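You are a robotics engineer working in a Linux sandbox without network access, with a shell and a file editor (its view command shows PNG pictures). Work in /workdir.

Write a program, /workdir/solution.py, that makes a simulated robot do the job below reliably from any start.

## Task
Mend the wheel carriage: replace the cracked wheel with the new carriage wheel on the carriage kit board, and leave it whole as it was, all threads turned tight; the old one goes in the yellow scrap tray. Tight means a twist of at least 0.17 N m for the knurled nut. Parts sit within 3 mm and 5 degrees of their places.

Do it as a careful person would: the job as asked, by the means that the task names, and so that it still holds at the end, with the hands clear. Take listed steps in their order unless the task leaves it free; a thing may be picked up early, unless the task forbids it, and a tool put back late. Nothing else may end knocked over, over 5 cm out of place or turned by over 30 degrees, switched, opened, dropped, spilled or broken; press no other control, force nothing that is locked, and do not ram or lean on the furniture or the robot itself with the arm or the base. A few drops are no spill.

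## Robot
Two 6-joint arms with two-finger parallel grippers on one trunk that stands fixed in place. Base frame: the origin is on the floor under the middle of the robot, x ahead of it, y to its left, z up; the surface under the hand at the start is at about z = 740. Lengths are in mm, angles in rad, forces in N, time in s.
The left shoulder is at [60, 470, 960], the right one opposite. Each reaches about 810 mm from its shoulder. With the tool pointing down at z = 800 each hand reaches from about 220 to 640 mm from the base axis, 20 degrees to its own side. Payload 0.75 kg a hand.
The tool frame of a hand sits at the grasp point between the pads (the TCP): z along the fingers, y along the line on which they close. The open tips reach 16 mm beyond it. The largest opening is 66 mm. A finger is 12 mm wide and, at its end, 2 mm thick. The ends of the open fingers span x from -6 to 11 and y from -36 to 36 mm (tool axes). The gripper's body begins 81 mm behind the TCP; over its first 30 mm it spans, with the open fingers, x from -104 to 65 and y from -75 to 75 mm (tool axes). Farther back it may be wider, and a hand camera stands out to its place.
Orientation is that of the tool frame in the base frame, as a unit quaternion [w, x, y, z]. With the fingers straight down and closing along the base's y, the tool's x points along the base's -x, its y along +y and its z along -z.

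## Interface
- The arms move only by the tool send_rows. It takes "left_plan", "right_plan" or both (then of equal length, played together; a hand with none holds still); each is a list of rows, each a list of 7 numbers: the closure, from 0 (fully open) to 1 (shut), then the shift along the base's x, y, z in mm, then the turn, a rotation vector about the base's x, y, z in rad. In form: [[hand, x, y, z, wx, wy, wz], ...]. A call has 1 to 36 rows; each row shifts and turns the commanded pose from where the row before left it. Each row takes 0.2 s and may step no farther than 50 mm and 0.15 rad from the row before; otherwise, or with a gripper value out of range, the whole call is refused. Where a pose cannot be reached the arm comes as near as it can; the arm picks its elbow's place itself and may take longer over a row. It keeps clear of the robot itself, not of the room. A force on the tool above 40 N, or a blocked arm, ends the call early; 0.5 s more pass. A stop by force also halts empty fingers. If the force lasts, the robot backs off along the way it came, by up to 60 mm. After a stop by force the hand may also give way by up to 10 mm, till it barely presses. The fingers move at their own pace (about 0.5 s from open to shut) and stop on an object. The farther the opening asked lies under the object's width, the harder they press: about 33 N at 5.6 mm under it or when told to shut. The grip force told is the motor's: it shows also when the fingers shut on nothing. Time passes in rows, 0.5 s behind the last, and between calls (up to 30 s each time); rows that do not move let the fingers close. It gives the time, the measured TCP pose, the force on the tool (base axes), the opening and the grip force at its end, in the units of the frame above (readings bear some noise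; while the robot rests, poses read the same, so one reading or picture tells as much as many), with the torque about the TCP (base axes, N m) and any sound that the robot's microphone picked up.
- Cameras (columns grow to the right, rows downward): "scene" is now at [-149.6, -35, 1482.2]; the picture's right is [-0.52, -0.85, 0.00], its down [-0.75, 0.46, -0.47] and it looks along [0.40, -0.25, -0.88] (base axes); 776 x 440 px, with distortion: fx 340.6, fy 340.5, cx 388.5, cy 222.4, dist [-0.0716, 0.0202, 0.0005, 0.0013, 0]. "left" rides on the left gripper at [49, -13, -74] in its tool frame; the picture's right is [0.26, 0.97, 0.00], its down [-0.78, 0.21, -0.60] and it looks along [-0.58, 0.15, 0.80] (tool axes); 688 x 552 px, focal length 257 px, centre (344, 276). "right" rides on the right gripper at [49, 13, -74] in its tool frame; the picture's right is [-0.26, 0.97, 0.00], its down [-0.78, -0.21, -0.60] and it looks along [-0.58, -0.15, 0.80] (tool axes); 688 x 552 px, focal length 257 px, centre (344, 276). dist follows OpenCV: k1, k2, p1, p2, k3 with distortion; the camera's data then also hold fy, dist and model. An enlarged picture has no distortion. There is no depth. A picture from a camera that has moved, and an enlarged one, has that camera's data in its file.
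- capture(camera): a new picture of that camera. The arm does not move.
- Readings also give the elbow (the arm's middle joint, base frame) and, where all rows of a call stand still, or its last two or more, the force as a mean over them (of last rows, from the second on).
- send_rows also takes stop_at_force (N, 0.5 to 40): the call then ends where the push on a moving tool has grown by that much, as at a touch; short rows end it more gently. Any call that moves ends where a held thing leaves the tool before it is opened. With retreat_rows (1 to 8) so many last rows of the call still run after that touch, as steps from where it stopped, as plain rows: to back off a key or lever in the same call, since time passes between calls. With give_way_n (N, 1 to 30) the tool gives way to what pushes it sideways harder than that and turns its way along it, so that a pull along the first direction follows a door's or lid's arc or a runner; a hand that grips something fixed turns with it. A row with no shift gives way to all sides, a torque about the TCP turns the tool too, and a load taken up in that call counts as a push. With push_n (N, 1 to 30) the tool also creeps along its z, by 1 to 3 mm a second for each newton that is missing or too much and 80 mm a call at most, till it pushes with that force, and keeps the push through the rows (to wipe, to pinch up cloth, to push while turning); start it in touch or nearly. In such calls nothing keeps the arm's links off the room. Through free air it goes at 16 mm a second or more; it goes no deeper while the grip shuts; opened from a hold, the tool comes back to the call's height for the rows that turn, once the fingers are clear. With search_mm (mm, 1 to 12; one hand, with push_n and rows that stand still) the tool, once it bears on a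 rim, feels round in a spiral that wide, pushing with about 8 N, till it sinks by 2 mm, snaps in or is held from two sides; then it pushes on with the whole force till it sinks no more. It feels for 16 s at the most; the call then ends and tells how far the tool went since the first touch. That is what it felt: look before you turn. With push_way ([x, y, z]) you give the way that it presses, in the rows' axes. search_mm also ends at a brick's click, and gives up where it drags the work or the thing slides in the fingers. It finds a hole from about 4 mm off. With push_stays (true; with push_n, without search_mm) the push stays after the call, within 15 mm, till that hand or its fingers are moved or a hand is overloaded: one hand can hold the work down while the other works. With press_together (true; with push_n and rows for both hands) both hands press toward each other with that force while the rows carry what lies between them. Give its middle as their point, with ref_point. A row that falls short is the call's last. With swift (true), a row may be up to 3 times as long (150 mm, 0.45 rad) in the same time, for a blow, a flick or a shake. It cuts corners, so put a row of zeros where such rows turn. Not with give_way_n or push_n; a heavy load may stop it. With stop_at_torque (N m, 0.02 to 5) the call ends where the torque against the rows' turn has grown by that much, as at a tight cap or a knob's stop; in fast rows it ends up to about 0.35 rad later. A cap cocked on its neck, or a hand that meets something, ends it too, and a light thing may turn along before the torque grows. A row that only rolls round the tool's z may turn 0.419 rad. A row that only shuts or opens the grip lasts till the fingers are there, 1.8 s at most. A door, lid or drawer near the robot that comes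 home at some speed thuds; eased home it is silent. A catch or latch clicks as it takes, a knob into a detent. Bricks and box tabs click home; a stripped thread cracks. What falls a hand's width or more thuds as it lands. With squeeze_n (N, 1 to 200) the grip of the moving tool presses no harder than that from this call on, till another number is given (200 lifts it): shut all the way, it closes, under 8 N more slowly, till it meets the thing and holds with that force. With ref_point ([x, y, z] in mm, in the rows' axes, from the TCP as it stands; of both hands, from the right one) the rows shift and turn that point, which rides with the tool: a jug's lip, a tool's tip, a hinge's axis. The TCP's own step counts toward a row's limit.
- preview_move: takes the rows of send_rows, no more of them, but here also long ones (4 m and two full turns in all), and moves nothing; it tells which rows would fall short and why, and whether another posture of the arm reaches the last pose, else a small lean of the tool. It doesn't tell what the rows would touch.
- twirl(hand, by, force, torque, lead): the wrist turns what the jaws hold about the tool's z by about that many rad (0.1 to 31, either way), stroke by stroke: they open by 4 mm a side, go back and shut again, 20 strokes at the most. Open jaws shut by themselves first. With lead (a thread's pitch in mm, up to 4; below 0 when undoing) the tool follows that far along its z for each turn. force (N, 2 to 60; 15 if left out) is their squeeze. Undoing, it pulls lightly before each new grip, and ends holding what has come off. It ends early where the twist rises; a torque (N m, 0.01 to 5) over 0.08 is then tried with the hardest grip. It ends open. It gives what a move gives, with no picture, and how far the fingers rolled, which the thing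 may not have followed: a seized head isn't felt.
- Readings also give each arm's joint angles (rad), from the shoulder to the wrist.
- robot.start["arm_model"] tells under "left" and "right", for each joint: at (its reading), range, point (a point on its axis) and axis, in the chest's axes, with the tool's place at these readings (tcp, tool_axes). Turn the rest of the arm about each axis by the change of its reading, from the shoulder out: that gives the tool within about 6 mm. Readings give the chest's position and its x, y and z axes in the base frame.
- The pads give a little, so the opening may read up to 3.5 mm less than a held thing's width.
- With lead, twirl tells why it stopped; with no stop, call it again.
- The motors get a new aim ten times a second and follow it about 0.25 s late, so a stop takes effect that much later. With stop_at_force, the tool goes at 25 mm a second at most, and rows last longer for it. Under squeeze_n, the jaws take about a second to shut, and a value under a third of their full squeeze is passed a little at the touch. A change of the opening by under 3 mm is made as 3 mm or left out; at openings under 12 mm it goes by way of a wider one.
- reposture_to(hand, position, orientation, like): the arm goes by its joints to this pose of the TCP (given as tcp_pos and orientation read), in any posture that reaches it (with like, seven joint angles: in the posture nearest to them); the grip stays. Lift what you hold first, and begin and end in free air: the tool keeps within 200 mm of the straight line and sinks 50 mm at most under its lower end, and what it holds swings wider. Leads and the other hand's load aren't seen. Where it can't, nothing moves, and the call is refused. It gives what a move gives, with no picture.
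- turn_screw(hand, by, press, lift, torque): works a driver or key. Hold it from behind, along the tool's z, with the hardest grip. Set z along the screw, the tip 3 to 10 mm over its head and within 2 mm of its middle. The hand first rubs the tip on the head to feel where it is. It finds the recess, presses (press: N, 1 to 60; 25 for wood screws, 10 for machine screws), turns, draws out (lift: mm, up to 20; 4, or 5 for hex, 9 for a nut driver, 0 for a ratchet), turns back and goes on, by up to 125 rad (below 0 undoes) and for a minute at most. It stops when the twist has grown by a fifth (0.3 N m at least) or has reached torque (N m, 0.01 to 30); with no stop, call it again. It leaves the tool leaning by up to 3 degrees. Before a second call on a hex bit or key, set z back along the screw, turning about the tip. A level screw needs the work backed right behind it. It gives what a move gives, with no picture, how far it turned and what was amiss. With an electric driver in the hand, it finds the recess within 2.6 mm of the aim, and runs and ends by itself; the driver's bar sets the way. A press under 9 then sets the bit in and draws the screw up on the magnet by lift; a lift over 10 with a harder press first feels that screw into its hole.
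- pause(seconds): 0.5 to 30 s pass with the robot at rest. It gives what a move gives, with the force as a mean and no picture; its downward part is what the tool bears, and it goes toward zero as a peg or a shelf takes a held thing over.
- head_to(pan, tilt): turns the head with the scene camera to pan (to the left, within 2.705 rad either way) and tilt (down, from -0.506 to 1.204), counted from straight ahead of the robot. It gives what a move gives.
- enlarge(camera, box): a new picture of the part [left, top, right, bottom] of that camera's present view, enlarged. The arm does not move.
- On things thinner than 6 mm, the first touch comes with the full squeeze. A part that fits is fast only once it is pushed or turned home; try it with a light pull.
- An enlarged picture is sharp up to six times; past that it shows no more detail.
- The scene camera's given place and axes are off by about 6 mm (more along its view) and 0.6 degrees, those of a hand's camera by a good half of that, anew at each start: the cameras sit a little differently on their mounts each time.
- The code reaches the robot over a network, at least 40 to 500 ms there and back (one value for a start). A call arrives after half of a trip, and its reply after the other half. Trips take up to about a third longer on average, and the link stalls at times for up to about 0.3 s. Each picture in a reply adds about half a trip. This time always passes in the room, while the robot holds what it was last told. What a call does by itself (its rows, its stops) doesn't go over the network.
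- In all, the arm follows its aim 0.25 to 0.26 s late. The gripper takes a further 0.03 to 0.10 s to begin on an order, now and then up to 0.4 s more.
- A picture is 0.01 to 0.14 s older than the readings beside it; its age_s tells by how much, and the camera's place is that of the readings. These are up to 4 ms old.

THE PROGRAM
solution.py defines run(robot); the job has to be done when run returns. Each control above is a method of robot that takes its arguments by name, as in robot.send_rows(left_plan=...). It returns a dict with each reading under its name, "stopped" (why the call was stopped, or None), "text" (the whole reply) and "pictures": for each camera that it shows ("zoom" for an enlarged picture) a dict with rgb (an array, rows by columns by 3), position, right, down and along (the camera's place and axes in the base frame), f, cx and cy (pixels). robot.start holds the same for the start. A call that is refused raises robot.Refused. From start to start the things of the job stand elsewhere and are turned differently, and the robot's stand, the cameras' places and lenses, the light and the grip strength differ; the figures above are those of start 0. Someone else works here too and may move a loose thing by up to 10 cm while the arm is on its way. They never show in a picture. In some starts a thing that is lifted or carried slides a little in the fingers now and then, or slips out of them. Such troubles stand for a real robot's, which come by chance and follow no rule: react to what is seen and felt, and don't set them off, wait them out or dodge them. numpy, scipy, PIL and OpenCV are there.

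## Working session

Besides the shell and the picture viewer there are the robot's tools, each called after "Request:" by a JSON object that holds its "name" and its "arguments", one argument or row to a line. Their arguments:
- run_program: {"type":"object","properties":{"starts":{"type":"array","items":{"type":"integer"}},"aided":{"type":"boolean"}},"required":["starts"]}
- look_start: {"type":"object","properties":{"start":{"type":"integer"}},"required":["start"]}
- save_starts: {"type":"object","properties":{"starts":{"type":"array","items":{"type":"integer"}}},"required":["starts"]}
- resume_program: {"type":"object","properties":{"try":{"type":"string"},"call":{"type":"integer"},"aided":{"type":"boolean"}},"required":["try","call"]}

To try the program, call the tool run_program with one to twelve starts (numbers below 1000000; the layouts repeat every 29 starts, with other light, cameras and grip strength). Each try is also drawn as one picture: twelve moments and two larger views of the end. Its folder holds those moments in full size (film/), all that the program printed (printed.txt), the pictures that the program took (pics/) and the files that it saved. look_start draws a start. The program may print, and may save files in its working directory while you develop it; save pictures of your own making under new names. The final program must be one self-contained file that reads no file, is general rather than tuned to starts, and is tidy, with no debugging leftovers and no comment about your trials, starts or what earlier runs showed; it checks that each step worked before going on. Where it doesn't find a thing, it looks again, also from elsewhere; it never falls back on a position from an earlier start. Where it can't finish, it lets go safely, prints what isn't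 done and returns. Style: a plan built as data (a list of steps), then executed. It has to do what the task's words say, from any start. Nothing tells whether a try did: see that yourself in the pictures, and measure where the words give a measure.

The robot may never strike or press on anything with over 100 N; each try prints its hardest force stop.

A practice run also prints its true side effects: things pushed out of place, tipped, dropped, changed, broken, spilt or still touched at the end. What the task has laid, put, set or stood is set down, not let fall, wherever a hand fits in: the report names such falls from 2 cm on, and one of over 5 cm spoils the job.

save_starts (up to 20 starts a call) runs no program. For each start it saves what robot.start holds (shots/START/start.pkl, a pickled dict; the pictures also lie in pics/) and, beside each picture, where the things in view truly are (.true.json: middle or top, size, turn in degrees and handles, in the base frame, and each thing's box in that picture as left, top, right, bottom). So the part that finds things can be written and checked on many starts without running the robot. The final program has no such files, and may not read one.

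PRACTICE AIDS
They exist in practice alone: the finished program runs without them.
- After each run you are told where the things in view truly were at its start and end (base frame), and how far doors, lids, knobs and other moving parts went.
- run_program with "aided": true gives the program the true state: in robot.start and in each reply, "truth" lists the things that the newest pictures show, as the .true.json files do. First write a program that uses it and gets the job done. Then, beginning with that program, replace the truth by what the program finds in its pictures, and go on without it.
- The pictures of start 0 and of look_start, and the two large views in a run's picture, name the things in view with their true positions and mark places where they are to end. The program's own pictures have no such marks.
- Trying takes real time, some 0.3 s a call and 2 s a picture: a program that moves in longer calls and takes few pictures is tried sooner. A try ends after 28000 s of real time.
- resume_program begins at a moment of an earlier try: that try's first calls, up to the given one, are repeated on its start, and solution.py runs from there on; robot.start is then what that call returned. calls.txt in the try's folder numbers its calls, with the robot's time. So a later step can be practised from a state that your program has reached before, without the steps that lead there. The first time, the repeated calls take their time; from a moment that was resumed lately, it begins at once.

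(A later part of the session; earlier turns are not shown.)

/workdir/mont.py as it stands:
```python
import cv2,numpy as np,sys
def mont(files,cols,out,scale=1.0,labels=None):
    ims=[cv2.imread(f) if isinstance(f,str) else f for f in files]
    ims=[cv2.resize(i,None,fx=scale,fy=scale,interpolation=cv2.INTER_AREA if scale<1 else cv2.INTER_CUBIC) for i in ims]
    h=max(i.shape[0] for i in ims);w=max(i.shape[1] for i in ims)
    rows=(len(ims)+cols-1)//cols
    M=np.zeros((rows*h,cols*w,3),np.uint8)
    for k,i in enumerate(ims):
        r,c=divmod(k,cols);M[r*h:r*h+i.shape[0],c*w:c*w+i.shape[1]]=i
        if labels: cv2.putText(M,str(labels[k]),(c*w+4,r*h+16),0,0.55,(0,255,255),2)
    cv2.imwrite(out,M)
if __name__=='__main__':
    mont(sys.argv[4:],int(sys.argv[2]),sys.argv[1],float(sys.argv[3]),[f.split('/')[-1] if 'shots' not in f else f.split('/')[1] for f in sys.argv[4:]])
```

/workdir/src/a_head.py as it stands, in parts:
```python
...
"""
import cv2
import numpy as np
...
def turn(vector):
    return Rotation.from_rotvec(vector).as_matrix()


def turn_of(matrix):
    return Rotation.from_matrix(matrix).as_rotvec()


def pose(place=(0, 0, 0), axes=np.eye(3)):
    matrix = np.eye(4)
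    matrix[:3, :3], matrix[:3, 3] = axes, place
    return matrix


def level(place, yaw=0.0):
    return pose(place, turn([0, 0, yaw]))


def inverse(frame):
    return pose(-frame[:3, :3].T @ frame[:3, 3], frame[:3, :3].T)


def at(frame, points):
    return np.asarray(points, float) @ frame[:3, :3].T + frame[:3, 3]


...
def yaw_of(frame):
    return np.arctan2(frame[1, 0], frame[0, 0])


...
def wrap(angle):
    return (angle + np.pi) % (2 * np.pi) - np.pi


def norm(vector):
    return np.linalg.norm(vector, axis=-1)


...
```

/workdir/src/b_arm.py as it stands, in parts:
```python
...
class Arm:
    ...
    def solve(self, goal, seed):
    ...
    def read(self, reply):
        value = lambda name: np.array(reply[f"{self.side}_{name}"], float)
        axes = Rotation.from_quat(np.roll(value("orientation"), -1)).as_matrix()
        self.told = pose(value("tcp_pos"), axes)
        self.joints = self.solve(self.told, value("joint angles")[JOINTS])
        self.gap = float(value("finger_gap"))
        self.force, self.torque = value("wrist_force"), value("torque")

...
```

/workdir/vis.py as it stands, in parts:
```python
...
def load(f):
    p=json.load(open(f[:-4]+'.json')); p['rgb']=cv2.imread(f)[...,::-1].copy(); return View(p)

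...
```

View /workdir/v/a.png

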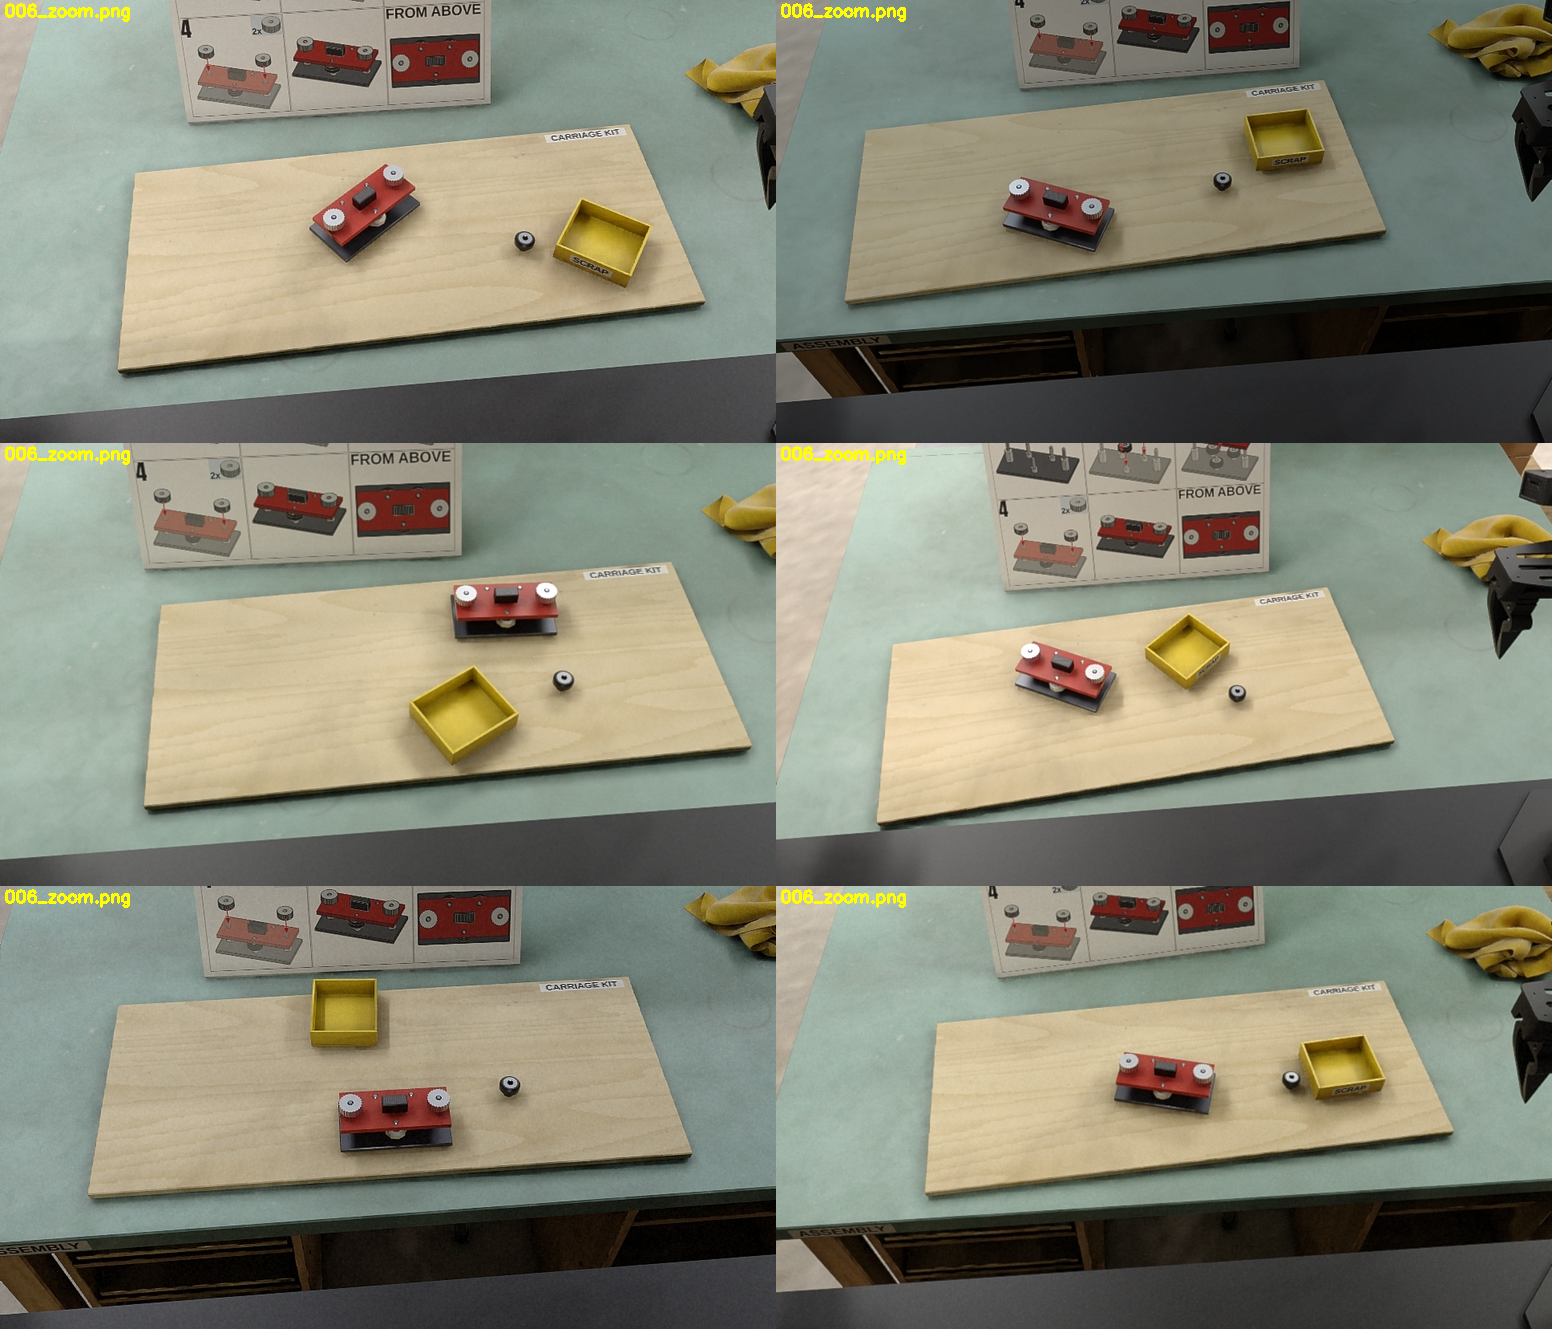

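```bash
cd /workdir && python3 mont.py v/a.png 3 0.75 $(for s in 0 19 ; do ls runs/014_start$s/pics/*zoom.png | tail -3; done)  $(for s in 15 ; do ls runs/014_start$s/pics/*zoom.png | tail -3; done)
```

```text
(no output)
```

View /workdir/v/a.png

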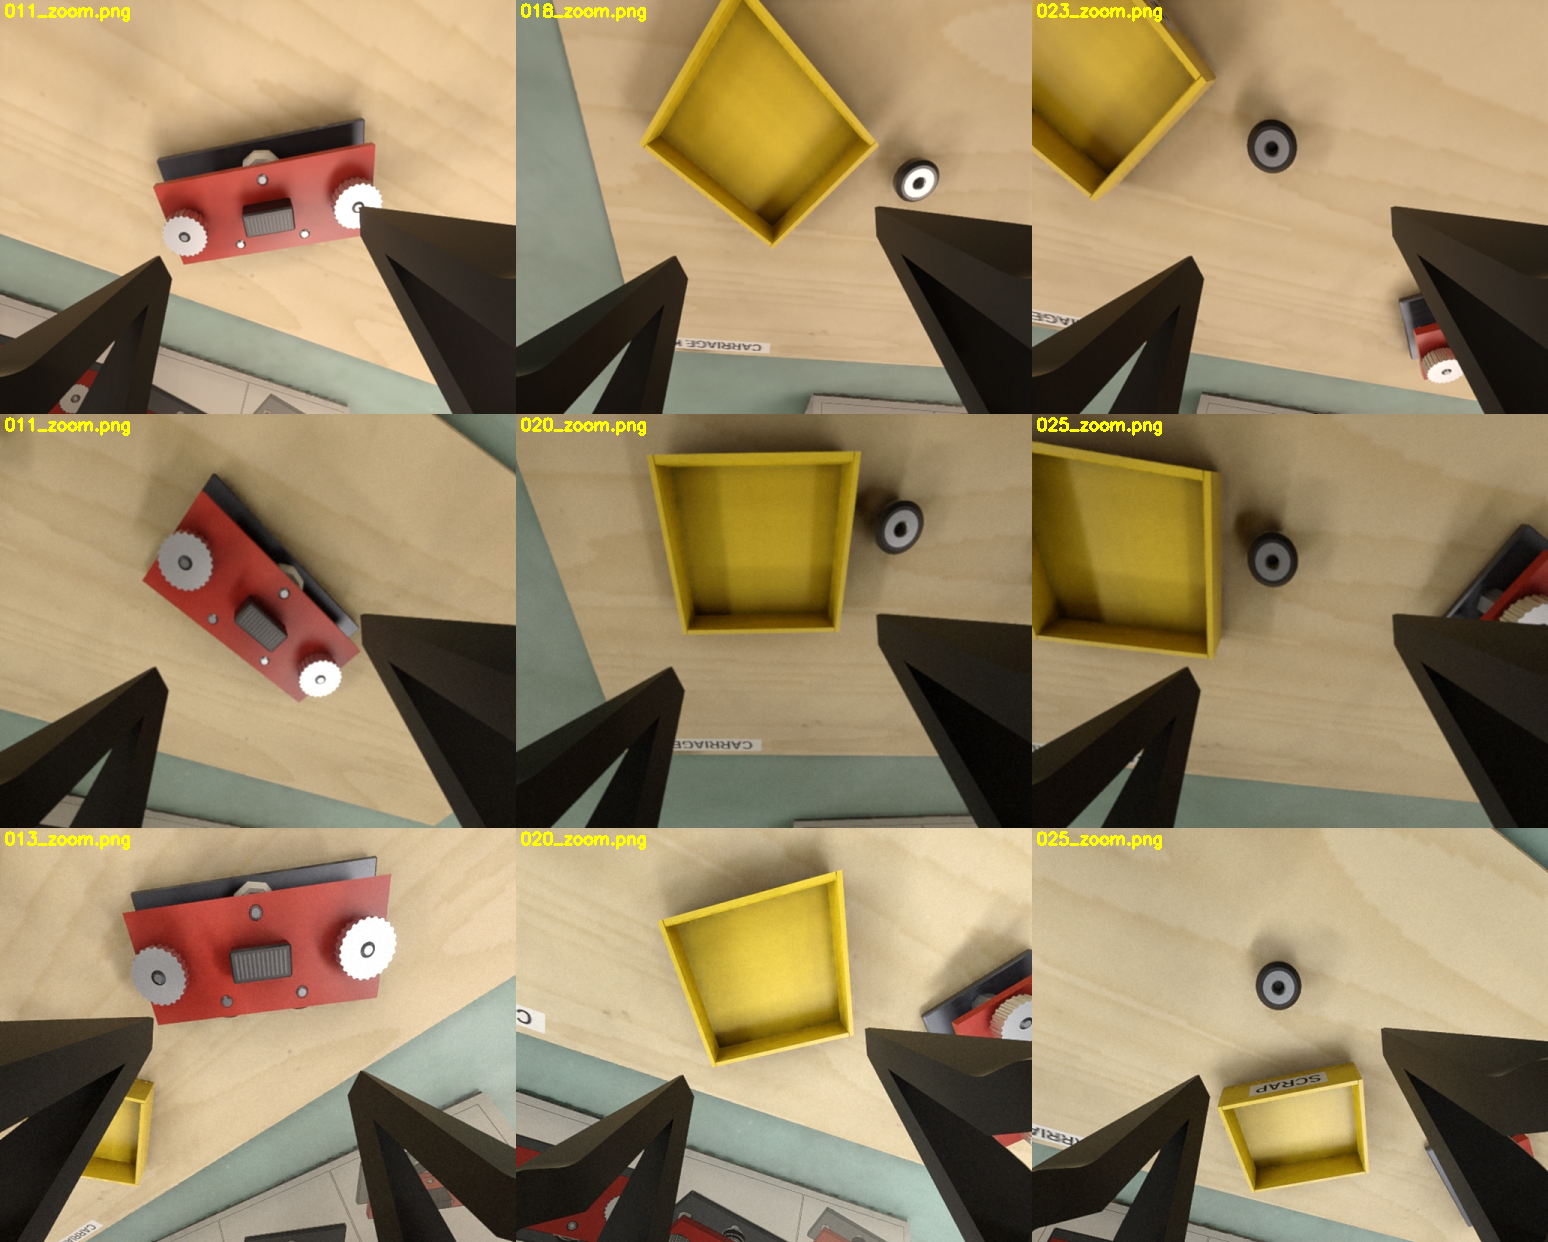

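```bash
cd /workdir && cat > src/c_vision.py <<'EOF'

# ---------------------------------------------------------------- seeing

WOOD = np.array([200.0, 170.0, 120.0], np.float32)
RED, GREY, YELLOW, LIGHT = np.array([[1, -1, 0], [-1, 0, 1], [0.5, 0.5, -1], [0.33, 0.33, 0.33]], np.float32)
DARK = np.array([-1, 0, 0.45], np.float32)

Shape = namedtuple("Shape", "points contrast solid")
Shape.__doc__ = "A convex body: its corners, the colour it has more of than its ground, and whether it hides others."
Sighting = namedtuple("Sighting", "frame score edges spread")


def ramp(value, zero, one):
    return np.clip((value - zero) / (one - zero), 0, 1)


def colour_classes(image):
    """How well each pixel of a picture balanced on the board's wood fits each colour, from 0 to 1."""
    r, g, b = np.moveaxis(image / WOOD + 0.02, -1, 0)
    red = ramp((r - g) / (r + g), 0.07, 0.17)
    yellow = ramp((g - b) / (g + b), 0.14, 0.3) * (1 - red)
    dark = ramp(r + g, 0.95, 0.65) * (1 - red) * (1 - yellow)
    grey = ramp((r - b) / (r + b), -0.04, -0.11)
    wood = 1 - np.max([red, yellow, dark, grey], axis=0)
    return {"red": red, "yellow": yellow, "dark": dark, "grey": grey, "wood": wood,
            "not red": 1 - red, "not yellow": 1 - yellow, "not wood": 1 - wood, "not dark": 1 - dark}


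class View:
    """A picture and the pose of its camera."""

    def __init__(self, picture, frame):
        rgb = cv2.GaussianBlur(np.asarray(picture["rgb"], np.float32)[..., :3], (0, 0), 0.8)
        r, g, b = np.moveaxis(rgb[::4, ::4], -1, 0)
        woody = (r > 90) & (g < 1.02 * r) & (g > 0.7 * r) & (b < 0.9 * g) & (b > 0.5 * g)
        self.image = rgb * WOOD / (np.median(rgb[::4, ::4][woody], axis=0) if woody.mean() > 0.02 else WOOD)
        self.focal, self.centre = picture["f"], np.array([picture["cx"], picture["cy"]]) - 0.5
        self.frame = frame
        self.hidden = np.zeros(rgb.shape[:2], np.uint8)

    def local(self, points):
        return at(inverse(self.frame), points)

    def pixels(self, points):
        local = self.local(points)
        return self.centre + self.focal * local[..., :2] / np.maximum(local[..., 2:], 1)

    def scale(self, point):
        """Pixels per mm at a point."""
        return self.focal / max(self.local(point)[2], 20)

    def hull(self, points):
        pixels = self.pixels(points)
        order = cv2.convexHull(pixels.astype(np.float32), returnPoints=False)[:, 0]
        return order, pixels[order]

    def paint(self, mask, points, margin):
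        outline = [np.clip(self.hull(points)[1], -2e4, 2e4).round().astype(np.int32)]
        cv2.fillPoly(mask, outline, 1)
        cv2.polylines(mask, outline, True, 1, max(1, int(2 * margin)))

    def hide(self, frame, shapes):
        for shape in shapes:
            if shape.solid:
                self.paint(self.hidden, at(frame, shape.points), 5)

    def sample(self, pixels):
        pixels = pixels.astype(np.float32)
        return cv2.remap(self.image, pixels[..., 0], pixels[..., 1], cv2.INTER_LINEAR, borderMode=cv2.BORDER_REPLICATE)

    def shows(self, pixels, mask):
        pixels = pixels.astype(np.float32)
        return cv2.remap(mask, pixels[..., 0], pixels[..., 1], cv2.INTER_NEAREST, borderValue=1) == 0

    def plan(self, middle, cells, cell):
        """Colour classes on a level square round middle, indexed [x, y], and where they are in sight."""
        steps = np.arange(-cells, cells + 1) * cell
        pixels = self.pixels(np.stack(np.meshgrid(steps, steps, [0], indexing="ij"), -1)[:, :, 0] + middle)
        return colour_classes(self.sample(pixels)), self.shows(pixels, self.hidden)

    def search(self, stencil, middle, radius, yaws, cell, allowed=None):
        """Level poses near middle at which the picture has the stencil's colours, the best first."""
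        cells = int(radius / cell)
        border = int(max(norm(points[:, :2]).max() for _, points in stencil) / cell) + 2
        heights = {z for _, points in stencil for z in points[:, 2]}
        plans = {z: self.plan(middle + np.array([0, 0, z]), cells + border, cell) for z in heights}
        layers = {(colour, z): cv2.blur(np.where(plans[z][1], plans[z][0][colour], np.float32(0.35)), (2, 2))
                  for colour, points in stencil for z in set(points[:, 2])}
        size = 2 * cells + 1
        scores = np.ones((len(yaws), size, size), np.float32)
        for score, yaw in zip(scores, yaws):
            for colour, points in stencil:
                offsets = (at(level((0, 0, 0), yaw), points)[:, :2] / cell + 0.5).round().astype(int) + border
                score *= sum(layers[colour, z][i:i + size, j:j + size]
                             for (i, j), z in zip(offsets, points[:, 2])) / len(points)
        best, steps = scores.max(axis=0), np.arange(-cells, cells + 1) * cell
        places = np.stack(np.meshgrid(steps, steps, [0], indexing="ij"), -1)[:, :, 0] + middle
        if allowed:
            best *= allowed(places)
        found = []
        for _ in range(3):
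            i, j = np.unravel_index(np.argmax(cv2.blur(best, (3, 3)) + best), best.shape)
            found.append((float(best[i, j]), level(places[i, j], yaws[np.argmax(scores[:, i, j])])))
            best[norm(places - places[i, j]) < 15] = 0
        return found

    def outline(self, frame, points):
        """Evenly spaced points of a convex body's outline, and their outward normals in the picture."""
        order, corners = self.hull(at(frame, points))
        sides = np.roll(corners, -1, axis=0) - corners
        lengths = norm(sides) + 1e-9
        ends = np.cumsum(lengths)
        marks = np.arange(2, ends[-1], max(4, ends[-1] / 400))
        side = np.searchsorted(ends, marks)
        part = 1 - (ends[side] - marks) / lengths[side]
        spots = points[order][side] + part[:, None] * (points[np.roll(order, -1)] - points[order])[side]
        normals = (sides[:, ::-1] * [1, -1] / lengths[:, None])[side]
        return spots, normals * np.sign(((corners[side] - corners.mean(axis=0)) * normals).sum(axis=1))[:, None]

    def edges(self, pixels, normals, contrast, reach):
        """Offsets along the normals to the nearest clear edge, and its strength."""
        steps = np.arange(-reach - 2, reach + 2.01, 0.5)
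        lines = pixels[:, None] + steps[:, None] * normals[:, None]
        across = (normals[:, ::-1] * [-1, 1])[:, None]
        profile = sum(self.sample(lines + k * across) for k in (-1.5, 0, 1.5)) / 3
        slope = (profile[:, :-6] - profile[:, 6:]) @ np.atleast_2d(contrast).T
        slope, steps = slope.max(axis=-1), steps[3:-3]
        peak = np.argmax((slope * np.exp(-0.5 * (steps / reach) ** 2))[:, 1:-1], axis=1) + 1
        before, top, after = (slope[np.arange(len(peak)), peak + k] for k in (-1, 0, 1))
        between = np.clip(0.5 * (before - after) / np.minimum(before - 2 * top + after, -1e-6), -1, 1)
        return steps[peak] + 0.5 * between, top

    def match(self, frame, shapes, reach):
        """Rows of: outline point, normal, pixel of the edge found there, weight."""
        mask, rows = self.hidden.copy(), [np.zeros((0, 8))]
        for shape in shapes:
            if shape.contrast is not None:
                spots, normals = self.outline(frame, shape.points)
                pixels = self.pixels(at(frame, spots))
                shown = self.shows(pixels[None], mask)[0] if len(pixels) else []
                if np.any(shown):
                    offsets, strength = self.edges(pixels[shown], normals[shown], shape.contrast, reach)
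                    weight = ramp(strength, 0, max(0.6 * np.percentile(strength, 70), 14)) ** 2 * (strength > 6)
                    rows.append(np.c_[spots[shown], normals[shown],
                                      pixels[shown] + offsets[:, None] * normals[shown], weight])
            if shape.solid:
                self.paint(mask, at(frame, shape.points), 3 + reach / 3)
        return np.vstack(rows)

    def fit(self, guess, shapes, spread, reach):
        """Move the shapes from guess till their outlines lie on the picture's edges, sought reach mm far."""
        frame, prior, scale = guess, np.diag(1 / np.square(spread)), self.scale(guess[:3, 3])
        for span in np.geomspace(max(reach * scale, 3.5), 3, 5):
            rows = self.match(frame, shapes, span)
            if len(rows) < 12:
                return Sighting(guess, 0.0, 0, np.array(spread))
            spots, normals, targets, weight = rows[:, :3], rows[:, 3:5], rows[:, 5:7], rows[:, 7]
            for narrowing in np.linspace(1.2, 0.5, 5):
                local = self.local(at(frame, spots))
                miss = ((self.pixels(at(frame, spots)) - targets) * normals).sum(axis=1)
                trust = weight * ramp((miss / max(1.8, span * narrowing)) ** 2, 1, 0) ** 2 / (4 + span ** 2 / 2)
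                pull = np.c_[normals, -(normals * local[:, :2]).sum(axis=1) / local[:, 2]] * self.focal / local[:, 2:]
                pull = pull @ self.frame[:3, :3].T @ frame[:3, :3]
                jacobian, moved = np.c_[pull, np.cross(spots, pull)], inverse(guess) @ frame
                information = jacobian.T * trust @ jacobian + prior
                step = np.linalg.solve(information, -jacobian.T * trust @ miss
                                       - prior @ np.r_[moved[:3, 3], turn_of(moved[:3, :3])])
                frame = frame @ pose(step[:3], turn(step[3:]))
        miss = ((self.pixels(at(frame, spots)) - targets) * normals).sum(axis=1)
        good = (np.abs(miss) < max(1.5, 0.35 * scale)) & (weight > 0.2)
        return Sighting(frame, good.mean(), good.sum(), np.sqrt(np.diag(np.linalg.inv(information))))

EOF
cat > src/d_parts.py <<'EOF'

# ---------------------------------------------------------------- the parts, each measured from its foot

BOARD = 752.0
STUDS = [(-48.0, 0.0), (48.0, 0.0)]
PINS = [(0.0, -19.0), (-20.0, 18.0), (20.0, 18.0)]
WHEEL_SEAT, COVER_SEAT, NUT_SEAT, PIN_TOP, STUD_TOP, PEG_SEAT = 15.0, 27.0, 33.0, 33.5, 48.0, 8.0
TIP = 15.4
MOUNTS = {"left": pose([48.6, -12.9, -74.3], turn([-0.5438, -0.4185, 1.2639])),
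          "right": pose([48.6, 12.9, -74.3], turn([-0.4487, -0.5821, 1.7596]))}


def slab(x, y, *heights):
    return np.array([(i * x, j * y, z) for z in heights for i in (-1, 1) for j in (-1, 1)], float)


def ring(radius, z, middle=(0, 0), count=48):
    angles = np.arange(count) * 2 * np.pi / count
    return np.c_[middle[0] + radius * np.cos(angles), middle[1] + radius * np.sin(angles), np.full(count, z)]


def fence(x, y, z):
    """Points along the sides of a rectangle."""
    return np.array([(i * x, j * y, z) for i in np.linspace(-1, 1, 7) for j in np.linspace(-1, 1, 5)
                     if max(abs(i), abs(j)) == 1], float)


def placed(shapes, x, y, z):
    return [shape._replace(points=shape.points + [x, y, z]) for shape in shapes]


def finger_shapes(gap):
    tip = np.array([(8.64, 0, TIP), (-1.18, 0, TIP), (8.64, 1.83, TIP), (-1.18, 1.83, TIP)])
    root = np.array([(15.77, 3.34, -20), (-13.56, 3.34, -20), (15.77, 17.15, -20), (-13.56, 17.15, -20)])
    sides = [(np.vstack([tip, tip + (root - tip) * far]) + [0, gap / 2 - 0.08, 0]) * [1, side, 1]
             for far in (1, 1.8) for side in (-1, 1)]
    return ([Shape(points, -LIGHT, False) for points in sides[:2]], [Shape(points, None, True) for points in sides[2:]])


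NUT = [Shape(ring(3.3, 14, count=24), -LIGHT, False), Shape(ring(12.2, 14), GREY, False),
       Shape(np.vstack([ring(12.5, 0), ring(12.5, 14)]), None, True)]
COVER = [Shape(slab(14, 7, 6, 20.5), None, True), *(Shape(ring(2.96, 6, pin, 24), -RED, False) for pin in PINS),
         Shape(slab(60, 26, 0, 6), RED, True)]
PLATE = [Shape(slab(61.8, 33.76, 2.7, 7.44), DARK, True)]
HUB = [Shape(ring(8.2, 11), LIGHT, False)]
WHEEL = [*HUB, Shape(np.vstack([ring(9.7, 0), ring(12, 5.5), ring(9.7, 11)]), -LIGHT, True)]
TRAY = [Shape(slab(45, 40, 0, 26), YELLOW, True)]

STENCILS = {
    "cover": [("red", np.vstack([slab(28, 20, 6), slab(8, 22, 6), slab(38, 21, 6), slab(56, 22, 6), slab(27, 5, 6)])),
              ("not red", fence(67, 33, 6))],
    "nut": [("grey", np.vstack([ring(7, 14, count=6), ring(10, 14, count=12)])), ("wood", ring(24, 0, count=16))],
    "wheel": [("grey", ring(5.5, 11, count=10)), ("dark", ring(10.3, 9, count=12)), ("not dark", ring(19, 6, count=12)),
              ("wood", ring(25, 0, count=12))],
    "tray": [("yellow", np.vstack([fence(41, 36, 26), fence(25, 20, 26)])), ("not yellow", fence(52, 47, 26)),
             ("wood", fence(55, 50, 0))],
    "plate": [("not wood", fence(58, 30, 7)), ("wood", fence(69, 41, 0))],
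}

EOF
sed -i 's/^import cv2$/from collections import namedtuple\n\nimport cv2/' src/a_head.py
cat > lib.py <<'EOF'
import glob,json,pickle,time
for f in sorted(glob.glob('/workdir/src/*.py')): exec(compile(open(f).read(),f,'exec'))
np.set_printoptions(precision=2,suppress=True,linewidth=220)
def pic(f):
    p=json.load(open(f[:-4]+'.json')); p['rgb']=cv2.imread(f)[...,::-1].copy(); return p
def camera_of(p): return pose(p['position'],turn(turn_of(np.array([p['right'],p['down'],p['along']]).T)))
def draw(view,frame,shapes,im=None):
    if im is None: im=np.clip(view.image[...,::-1],0,255).astype(np.uint8).copy()
    m=view.match(frame,shapes,3)
    if len(m):
        uv=view.pixels(at(frame,m[:,:3])); r=((uv-m[:,5:7])*m[:,3:5]).sum(1)
        for u,e,w in zip(uv,r,m[:,7]): cv2.circle(im,tuple(np.round(u).astype(int)),1,(0,255,0) if abs(e)<1.5 and w>.2 else (255,0,255),-1)
    return im
def grid(ims,cols,f,k=1):
    ims=[cv2.resize(i,None,fx=k,fy=k,interpolation=cv2.INTER_AREA) for i in ims]; H=max(i.shape[0] for i in ims); W=max(i.shape[1] for i in ims)
    ims=[cv2.copyMakeBorder(i,0,H-i.shape[0],0,W-i.shape[1],0) for i in ims]
    while len(ims)%cols: ims.append(ims[0]*0)
    cv2.imwrite(f,np.vstack([np.hstack(ims[i:i+cols]) for i in range(0,len(ims),cols)]))
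def truth(s,name,k=0):
    for c in('scene','right','left'):
        t=[t for t in json.load(open(f'/workdir/shots/{s%29}/pics/000_{c}.true.json'))['things'] if t['name']==name and 'centre' in t and (name!='carriage wheel' or t['centre'][2]<769)]
        if t: return t[k]
EOF
cat > t1.py <<'EOF'
from lib import *
ims=[]
for s in (0,1,7,10,12,15,17,19):
    p=pic(f'runs/014_start{s}/pics/006_zoom.png'); v=View(p,camera_of(p))
    t0=time.time()
    cl,ok=v.plan(np.array([420,-40,BOARD]),230,2.0)
    ims.append((np.stack([cl['grey'],cl['wood']*.5+cl['yellow']*.5,np.maximum(cl['red'],cl['yellow'])],-1)*ok[...,None]*255).astype(np.uint8)[::-1,::-1][100:-100])
    for name,tn,z,yaws,cell in(('cover','carriage plate',27,np.arange(0,np.pi,.1),3),('tray','scrap tray',0,np.arange(0,np.pi,.13),3),('wheel','carriage wheel',8,[0],1.5)):
        f=v.search(STENCILS[name],np.array([420,-40,BOARD+z]),380,yaws,cell)
        t=truth(s,tn); print(s,name,[round(x[0],2) for x in f],f[0][1][:2,3]-t['centre'][:2],round(np.degrees(wrap(2*(yaw_of(f[0][1])-np.radians(t['yaw'])))/2)),end=' | ')
    print('%.1fs'%(time.time()-t0))
grid(ims,3,'v/a.png')
EOF
python3 t1.py
```

```text
0 cover [0.9, 0.74, 0.67] [-9.  3.] 3 | 0 tray [0.7, 0.64, 0.48] [-14.   9.] -87 | 0 wheel [0.59, 0.3, 0.29] [-9.   3.5] 88 | 0.2s
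1 cover [0.84, 0.79, 0.76] [0. 4.] -3 | 1 tray [0.5, 0.5, 0.4] [-17.   7.] -5 | 1 wheel [0.58, 0.37, 0.28] [1. 6.] 86 | 0.2sTraceback (most recent call last):
  File "/workdir/t1.py", line 4, in <module>
    p=pic(f'runs/014_start{s}/pics/006_zoom.png'); v=View(p,camera_of(p))
  File "/workdir/lib.py", line 5, in pic
    p=json.load(open(f[:-4]+'.json')); p['rgb']=cv2.imread(f)[...,::-1].copy(); return p
                ~~~~^^^^^^^^^^^^^^^^
FileNotFoundError: [Errno 2] No such file or directory: 'runs/014_start7/pics/006_zoom.json'
```

View /workdir/v/a.png

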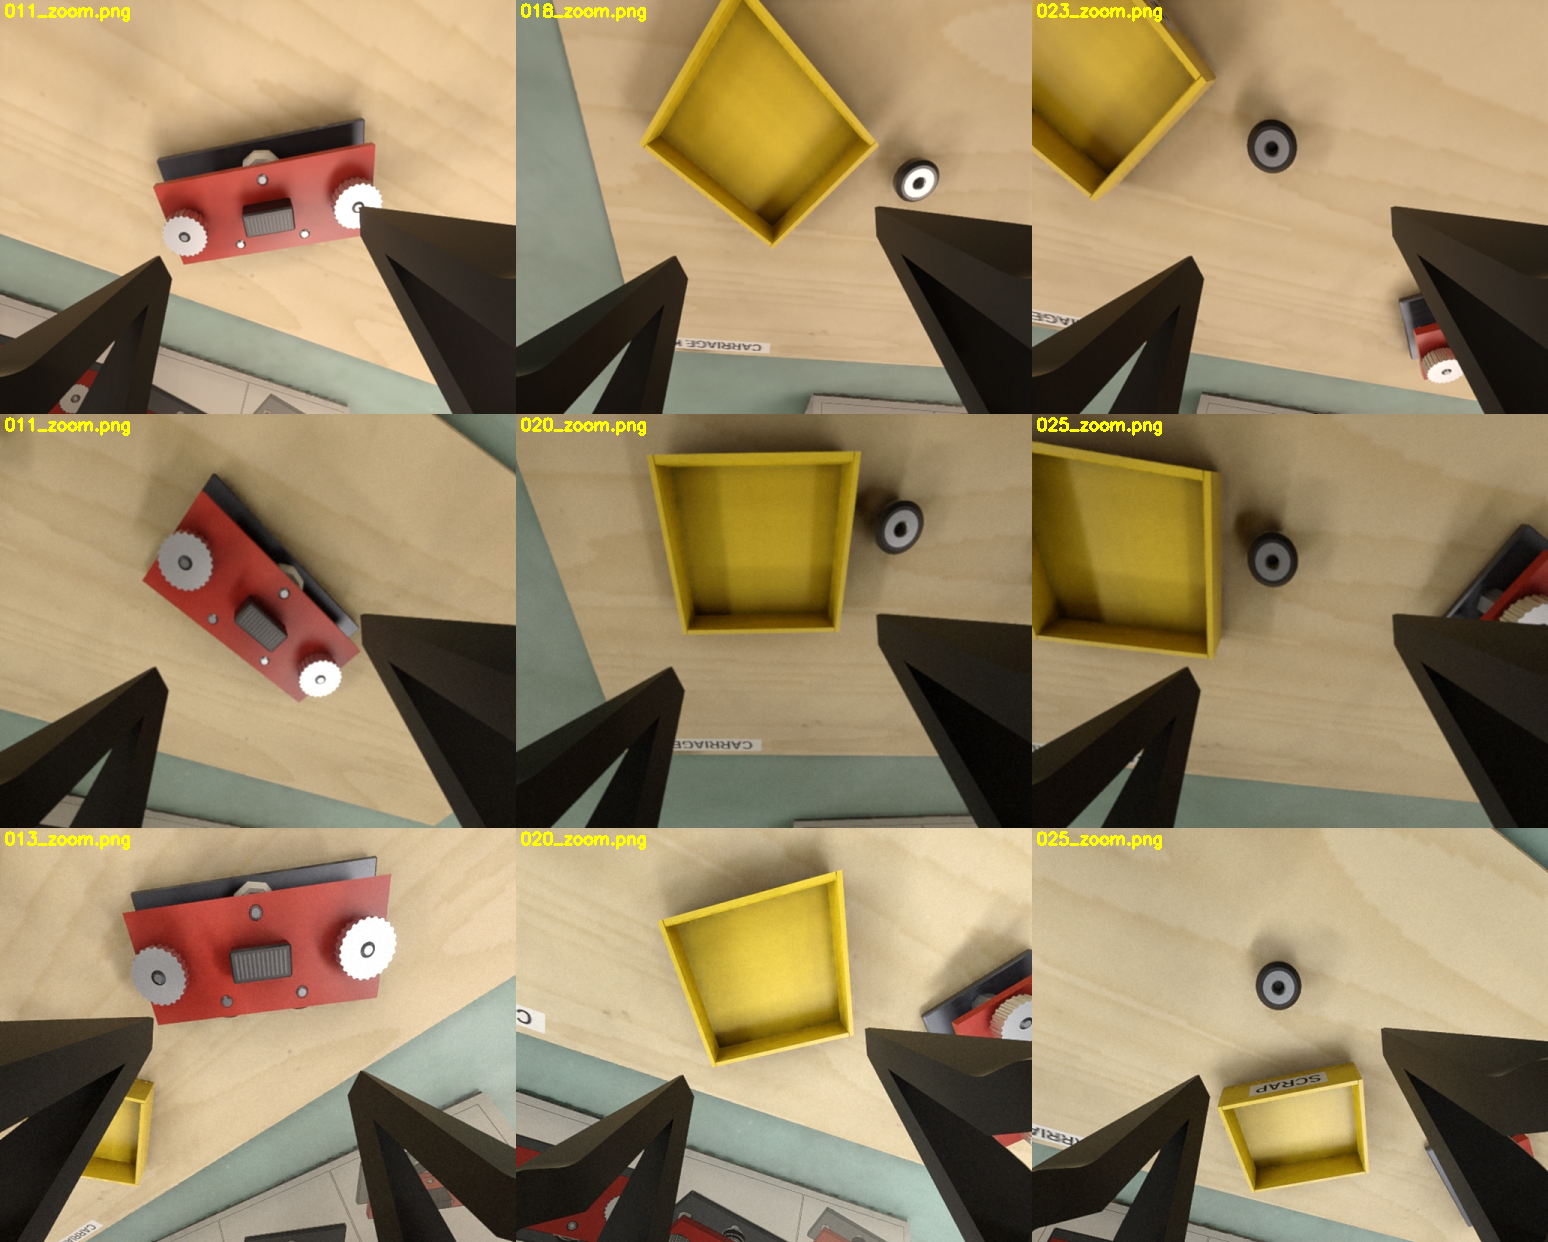

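```bash
cd /workdir && python3 - <<'EOF'
s=open('src/c_vision.py').read()
old=s[s.index("    def search("):s.index("    def outline(")]
new='''    def halo(self, frame, points, margin):
        """Points in the plane of a convex body's foot that are seen just outside it, in its own frame."""
        local, eye = np.array(points), at(inverse(frame), self.frame[:3, 3])
        shadow = eye[:2] + (local[:, :2] - eye[:2]) * eye[2] / (eye[2] - local[:, 2:])
        corners = cv2.convexHull((shadow[:, None] + ring(margin, 0, count=8)[:, :2]).reshape(-1, 2).astype(np.float32))
        corners = np.vstack([corners[:, 0], corners[0]])
        run = np.r_[0, np.cumsum(norm(np.diff(corners, axis=0)))]
        marks = np.linspace(0, run[-1], 24, endpoint=False)
        return np.c_[np.interp(marks, run, corners[:, 0]), np.interp(marks, run, corners[:, 1]), 0 * marks]

    def search(self, kind, middle, radius, allowed=None):
        """The three level poses near middle at which the picture best has the kind's colours, with their scores."""
        body = np.vstack([shape.points for shape in kind.shapes])
        cell = 1.5 if len(kind.yaws) == 1 else 3.0
        stencils = [[*kind.colours, ("wood", self.halo(level(middle, yaw), body, 3 * cell))] for yaw in kind.yaws]
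        cells = int(radius / cell)
        border = int(max(norm(stencil[-1][1]).max() for stencil in stencils) / cell) + 2
        layers, size = {}, 2 * cells + 1
        for colour, points in stencils[0]:
            for z in set(points[:, 2]):
                classes, shown = self.plan(middle + np.array([0, 0, z]), cells + border, cell)
                layers[colour, z] = cv2.blur(np.where(shown, classes[colour], np.float32(0.4)), (2, 2))
        scores = np.ones((len(stencils), size, size), np.float32)
        for score, stencil, yaw in zip(scores, stencils, kind.yaws):
            for colour, points in stencil:
                offsets = (at(level((0, 0, 0), yaw), points)[:, :2] / cell + 0.5).round().astype(int) + border
                score *= sum(layers[colour, z][i:i + size, j:j + size]
                             for (i, j), z in zip(offsets, points[:, 2])) / len(points)
        places = square(middle, cells, cell)
        best = scores.max(axis=0) * (allowed(places) if allowed else 1)
        found = []
        for _ in range(3):
            i, j = np.unravel_index(np.argmax(cv2.blur(best, (3, 3)) + best), best.shape)
            found.append((float(best[i, j]), level(places[i, j], kind.yaws[np.argmax(scores[:, i, j])])))
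            best[norm(places - places[i, j]) < 0.5 * border * cell] = 0
        return found

'''
s=s.replace(old,new)
s=s.replace('''        steps = np.arange(-cells, cells + 1) * cell
        pixels = self.pixels(np.stack(np.meshgrid(steps, steps, [0], indexing="ij"), -1)[:, :, 0] + middle)
''','''        pixels = self.pixels(square(middle, cells, cell))
''')
s=s.replace('''def colour_classes(''','''def square(middle, cells, cell):
    steps = np.arange(-cells, cells + 1) * cell
    return np.stack(np.meshgrid(steps, steps, [0], indexing="ij"), -1)[:, :, 0] + middle


def colour_classes(''')
s=s.replace('''"wood": wood,
            "not red": 1 - red, "not yellow": 1 - yellow, "not wood": 1 - wood, "not dark": 1 - dark}''','''"wood": wood, "not wood": 1 - wood}''')
s=s.replace('''Sighting = namedtuple''','''Kind = namedtuple("Kind", "name shapes colours yaws")
Sighting = namedtuple''')
open('src/c_vision.py','w').write(s)
s=open('src/d_parts.py').read()
s=s[:s.index("NUT = [")]+'''HALF_TURN, WHOLE_TURN = np.arange(0, np.pi, 0.1), np.arange(0, 2 * np.pi, 0.1)
NUT = Kind("nut", [Shape(ring(3.3, 14, count=24), -LIGHT, False), Shape(ring(12.2, 14), GREY, False),
                   Shape(np.vstack([ring(12.5, 0), ring(12.5, 14)]), None, True)],
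           [("grey", np.vstack([ring(7, 14, count=6), ring(10, 14, count=12)]))], [0])
COVER = Kind("cover", [Shape(slab(14, 7, 6, 20.5), None, True),
                       *(Shape(ring(2.96, 6, pin, 24), -RED, False) for pin in PINS),
                       Shape(slab(60, 26, 0, 6), RED, True)],
             [("red", np.vstack([slab(28, 20, 6), slab(8, 22, 6), slab(38, 21, 6), slab(56, 22, 6), slab(27, 5, 6)]))],
             HALF_TURN)
PLATE = Kind("plate", [Shape(slab(61.8, 33.76, 2.7, 7.44), DARK, True)], [("not wood", fence(58, 30, 7))], HALF_TURN)
WHEEL = Kind("wheel", [Shape(ring(8.2, 11), LIGHT, False),
                       Shape(np.vstack([ring(9.7, 0), ring(12, 5.5), ring(9.7, 11)]), -LIGHT, True)],
             [("grey", ring(5.5, 11, count=10)), ("dark", ring(10.5, 9, count=12))], [0])
TRAY = Kind("tray", [Shape(slab(45, 40, 0, 26), YELLOW, True)],
            [("yellow", np.vstack([fence(41, 36, 26), fence(25, 20, 26)]))], HALF_TURN)


def carriage_kind(nuts):
    """The carriage with its cover on and with nuts at these heights, by stud."""
    shapes = [shape for stud, z in nuts.items() for shape in placed(NUT.shapes, *STUDS[stud], z)]
    colours = [("red", COVER.colours[0][1] + [0, 0, COVER_SEAT]), *PLATE.colours]
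    return Kind("carriage", shapes + placed(COVER.shapes, 0, 0, COVER_SEAT) + PLATE.shapes, colours, HALF_TURN)

'''
open('src/d_parts.py','w').write(s)
EOF
cat > t1.py <<'EOF'
from lib import *
ims=[]
for s in (0,1,7,10,12,15,17,19):
    p=pic(sorted(glob.glob(f'runs/014_start{s}/pics/*_zoom.png'))[0]); v=View(p,camera_of(p))
    t0=time.time()
    cl,ok=v.plan(np.array([420,-40,BOARD]),230,2.0)
    ims.append((np.stack([cl['grey'],cl['wood']*.5+cl['yellow']*.5,np.maximum(cl['red'],cl['yellow'])],-1)*ok[...,None]*255).astype(np.uint8)[::-1,::-1][100:-100])
    for kind,tn,z in((carriage_kind({0:33,1:33}),'carriage plate',0),(TRAY,'scrap tray',0),(WHEEL,'carriage wheel',8)):
        f=v.search(kind,np.array([420,-40,BOARD+z]),380)
        g=v.search(kind,f[0][1][:3,3],15)
        t=truth(s,tn); print(s,kind.name,[round(x[0],2) for x in f],round(g[0][0],2),g[0][1][:2,3]-t['centre'][:2],round(np.degrees(wrap(2*(yaw_of(g[0][1])-np.radians(t['yaw'])))/2)),end=' | ')
    print('%.1fs'%(time.time()-t0))
grid(ims,3,'v/a.png')
EOF
python3 t1.py
```

```text
0 carriage [0.85, 0.24, 0.22] 0.85 [-6.  0.] 3 | 0 tray [0.86, 0.3, 0.27] 0.87 [-8.  6.] 1 | 0 wheel [0.48, 0.27, 0.28] 0.48 [-7.5  3.5] 88 | 0.3s
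1 carriage [0.84, 0.28, 0.25] 0.84 [3. 7.] 3 | 1 tray [0.69, 0.33, 0.29] 0.76 [-2. 10.] -2 | 1 wheel [0.48, 0.37, 0.28] 0.48 [2.5 6. ] 86 | 0.3s
7 carriage [0.82, 0.24, 0.24] 0.8 [ -3. -10.] -1 | 7 tray [0.7, 0.3, 0.26] 0.71 [ -4. -11.] -1 | 7 wheel [0.45, 0.36, 0.35] 0.45 [-4.5 -9. ] -87 | 0.3s
10 carriage [0.71, 0.28, 0.22] 0.71 [-3. -5.] -2 | 10 tray [0.96, 0.35, 0.33] 0.96 [-8. -2.] 0 | 10 wheel [0.44, 0.38, 0.32] 0.44 [ 74.5 101.5] 88 | 0.3s
12 carriage [0.78, 0.21, 0.21] 0.78 [-12.   0.] -1 | 12 tray [0.89, 0.33, 0.31] 0.92 [-13.   9.] 0 | 12 wheel [0.49, 0.35, 0.33] 0.49 [-12.5   5. ] -89 | 0.3s
15 carriage [0.85, 0.27, 0.23] 0.85 [-11.  -2.] -1 | 15 tray [0.95, 0.41, 0.33] 0.95 [-14.   0.] 1 | 15 wheel [0.37, 0.23, 0.22] 0.37 [-11.5  -1. ] 85 | 0.3s
17 carriage [0.83, 0.29, 0.27] 0.83 [-8. -2.] -3 | 17 tray [0.83, 0.33, 0.31] 0.8 [-36.   2.] 2 | 17 wheel [0.46, 0.37, 0.32] 0.46 [-8.   0.5] -90 | 0.3s
19 carriage [0.82, 0.2, 0.19] 0.82 [-12.   5.] -1 | 19 tray [0.68, 0.35, 0.29] 0.72 [-20.   6.] -4 | 19 wheel [0.41, 0.39, 0.37] 0.39 [-50.  129.5] 86 | 0.3s
```

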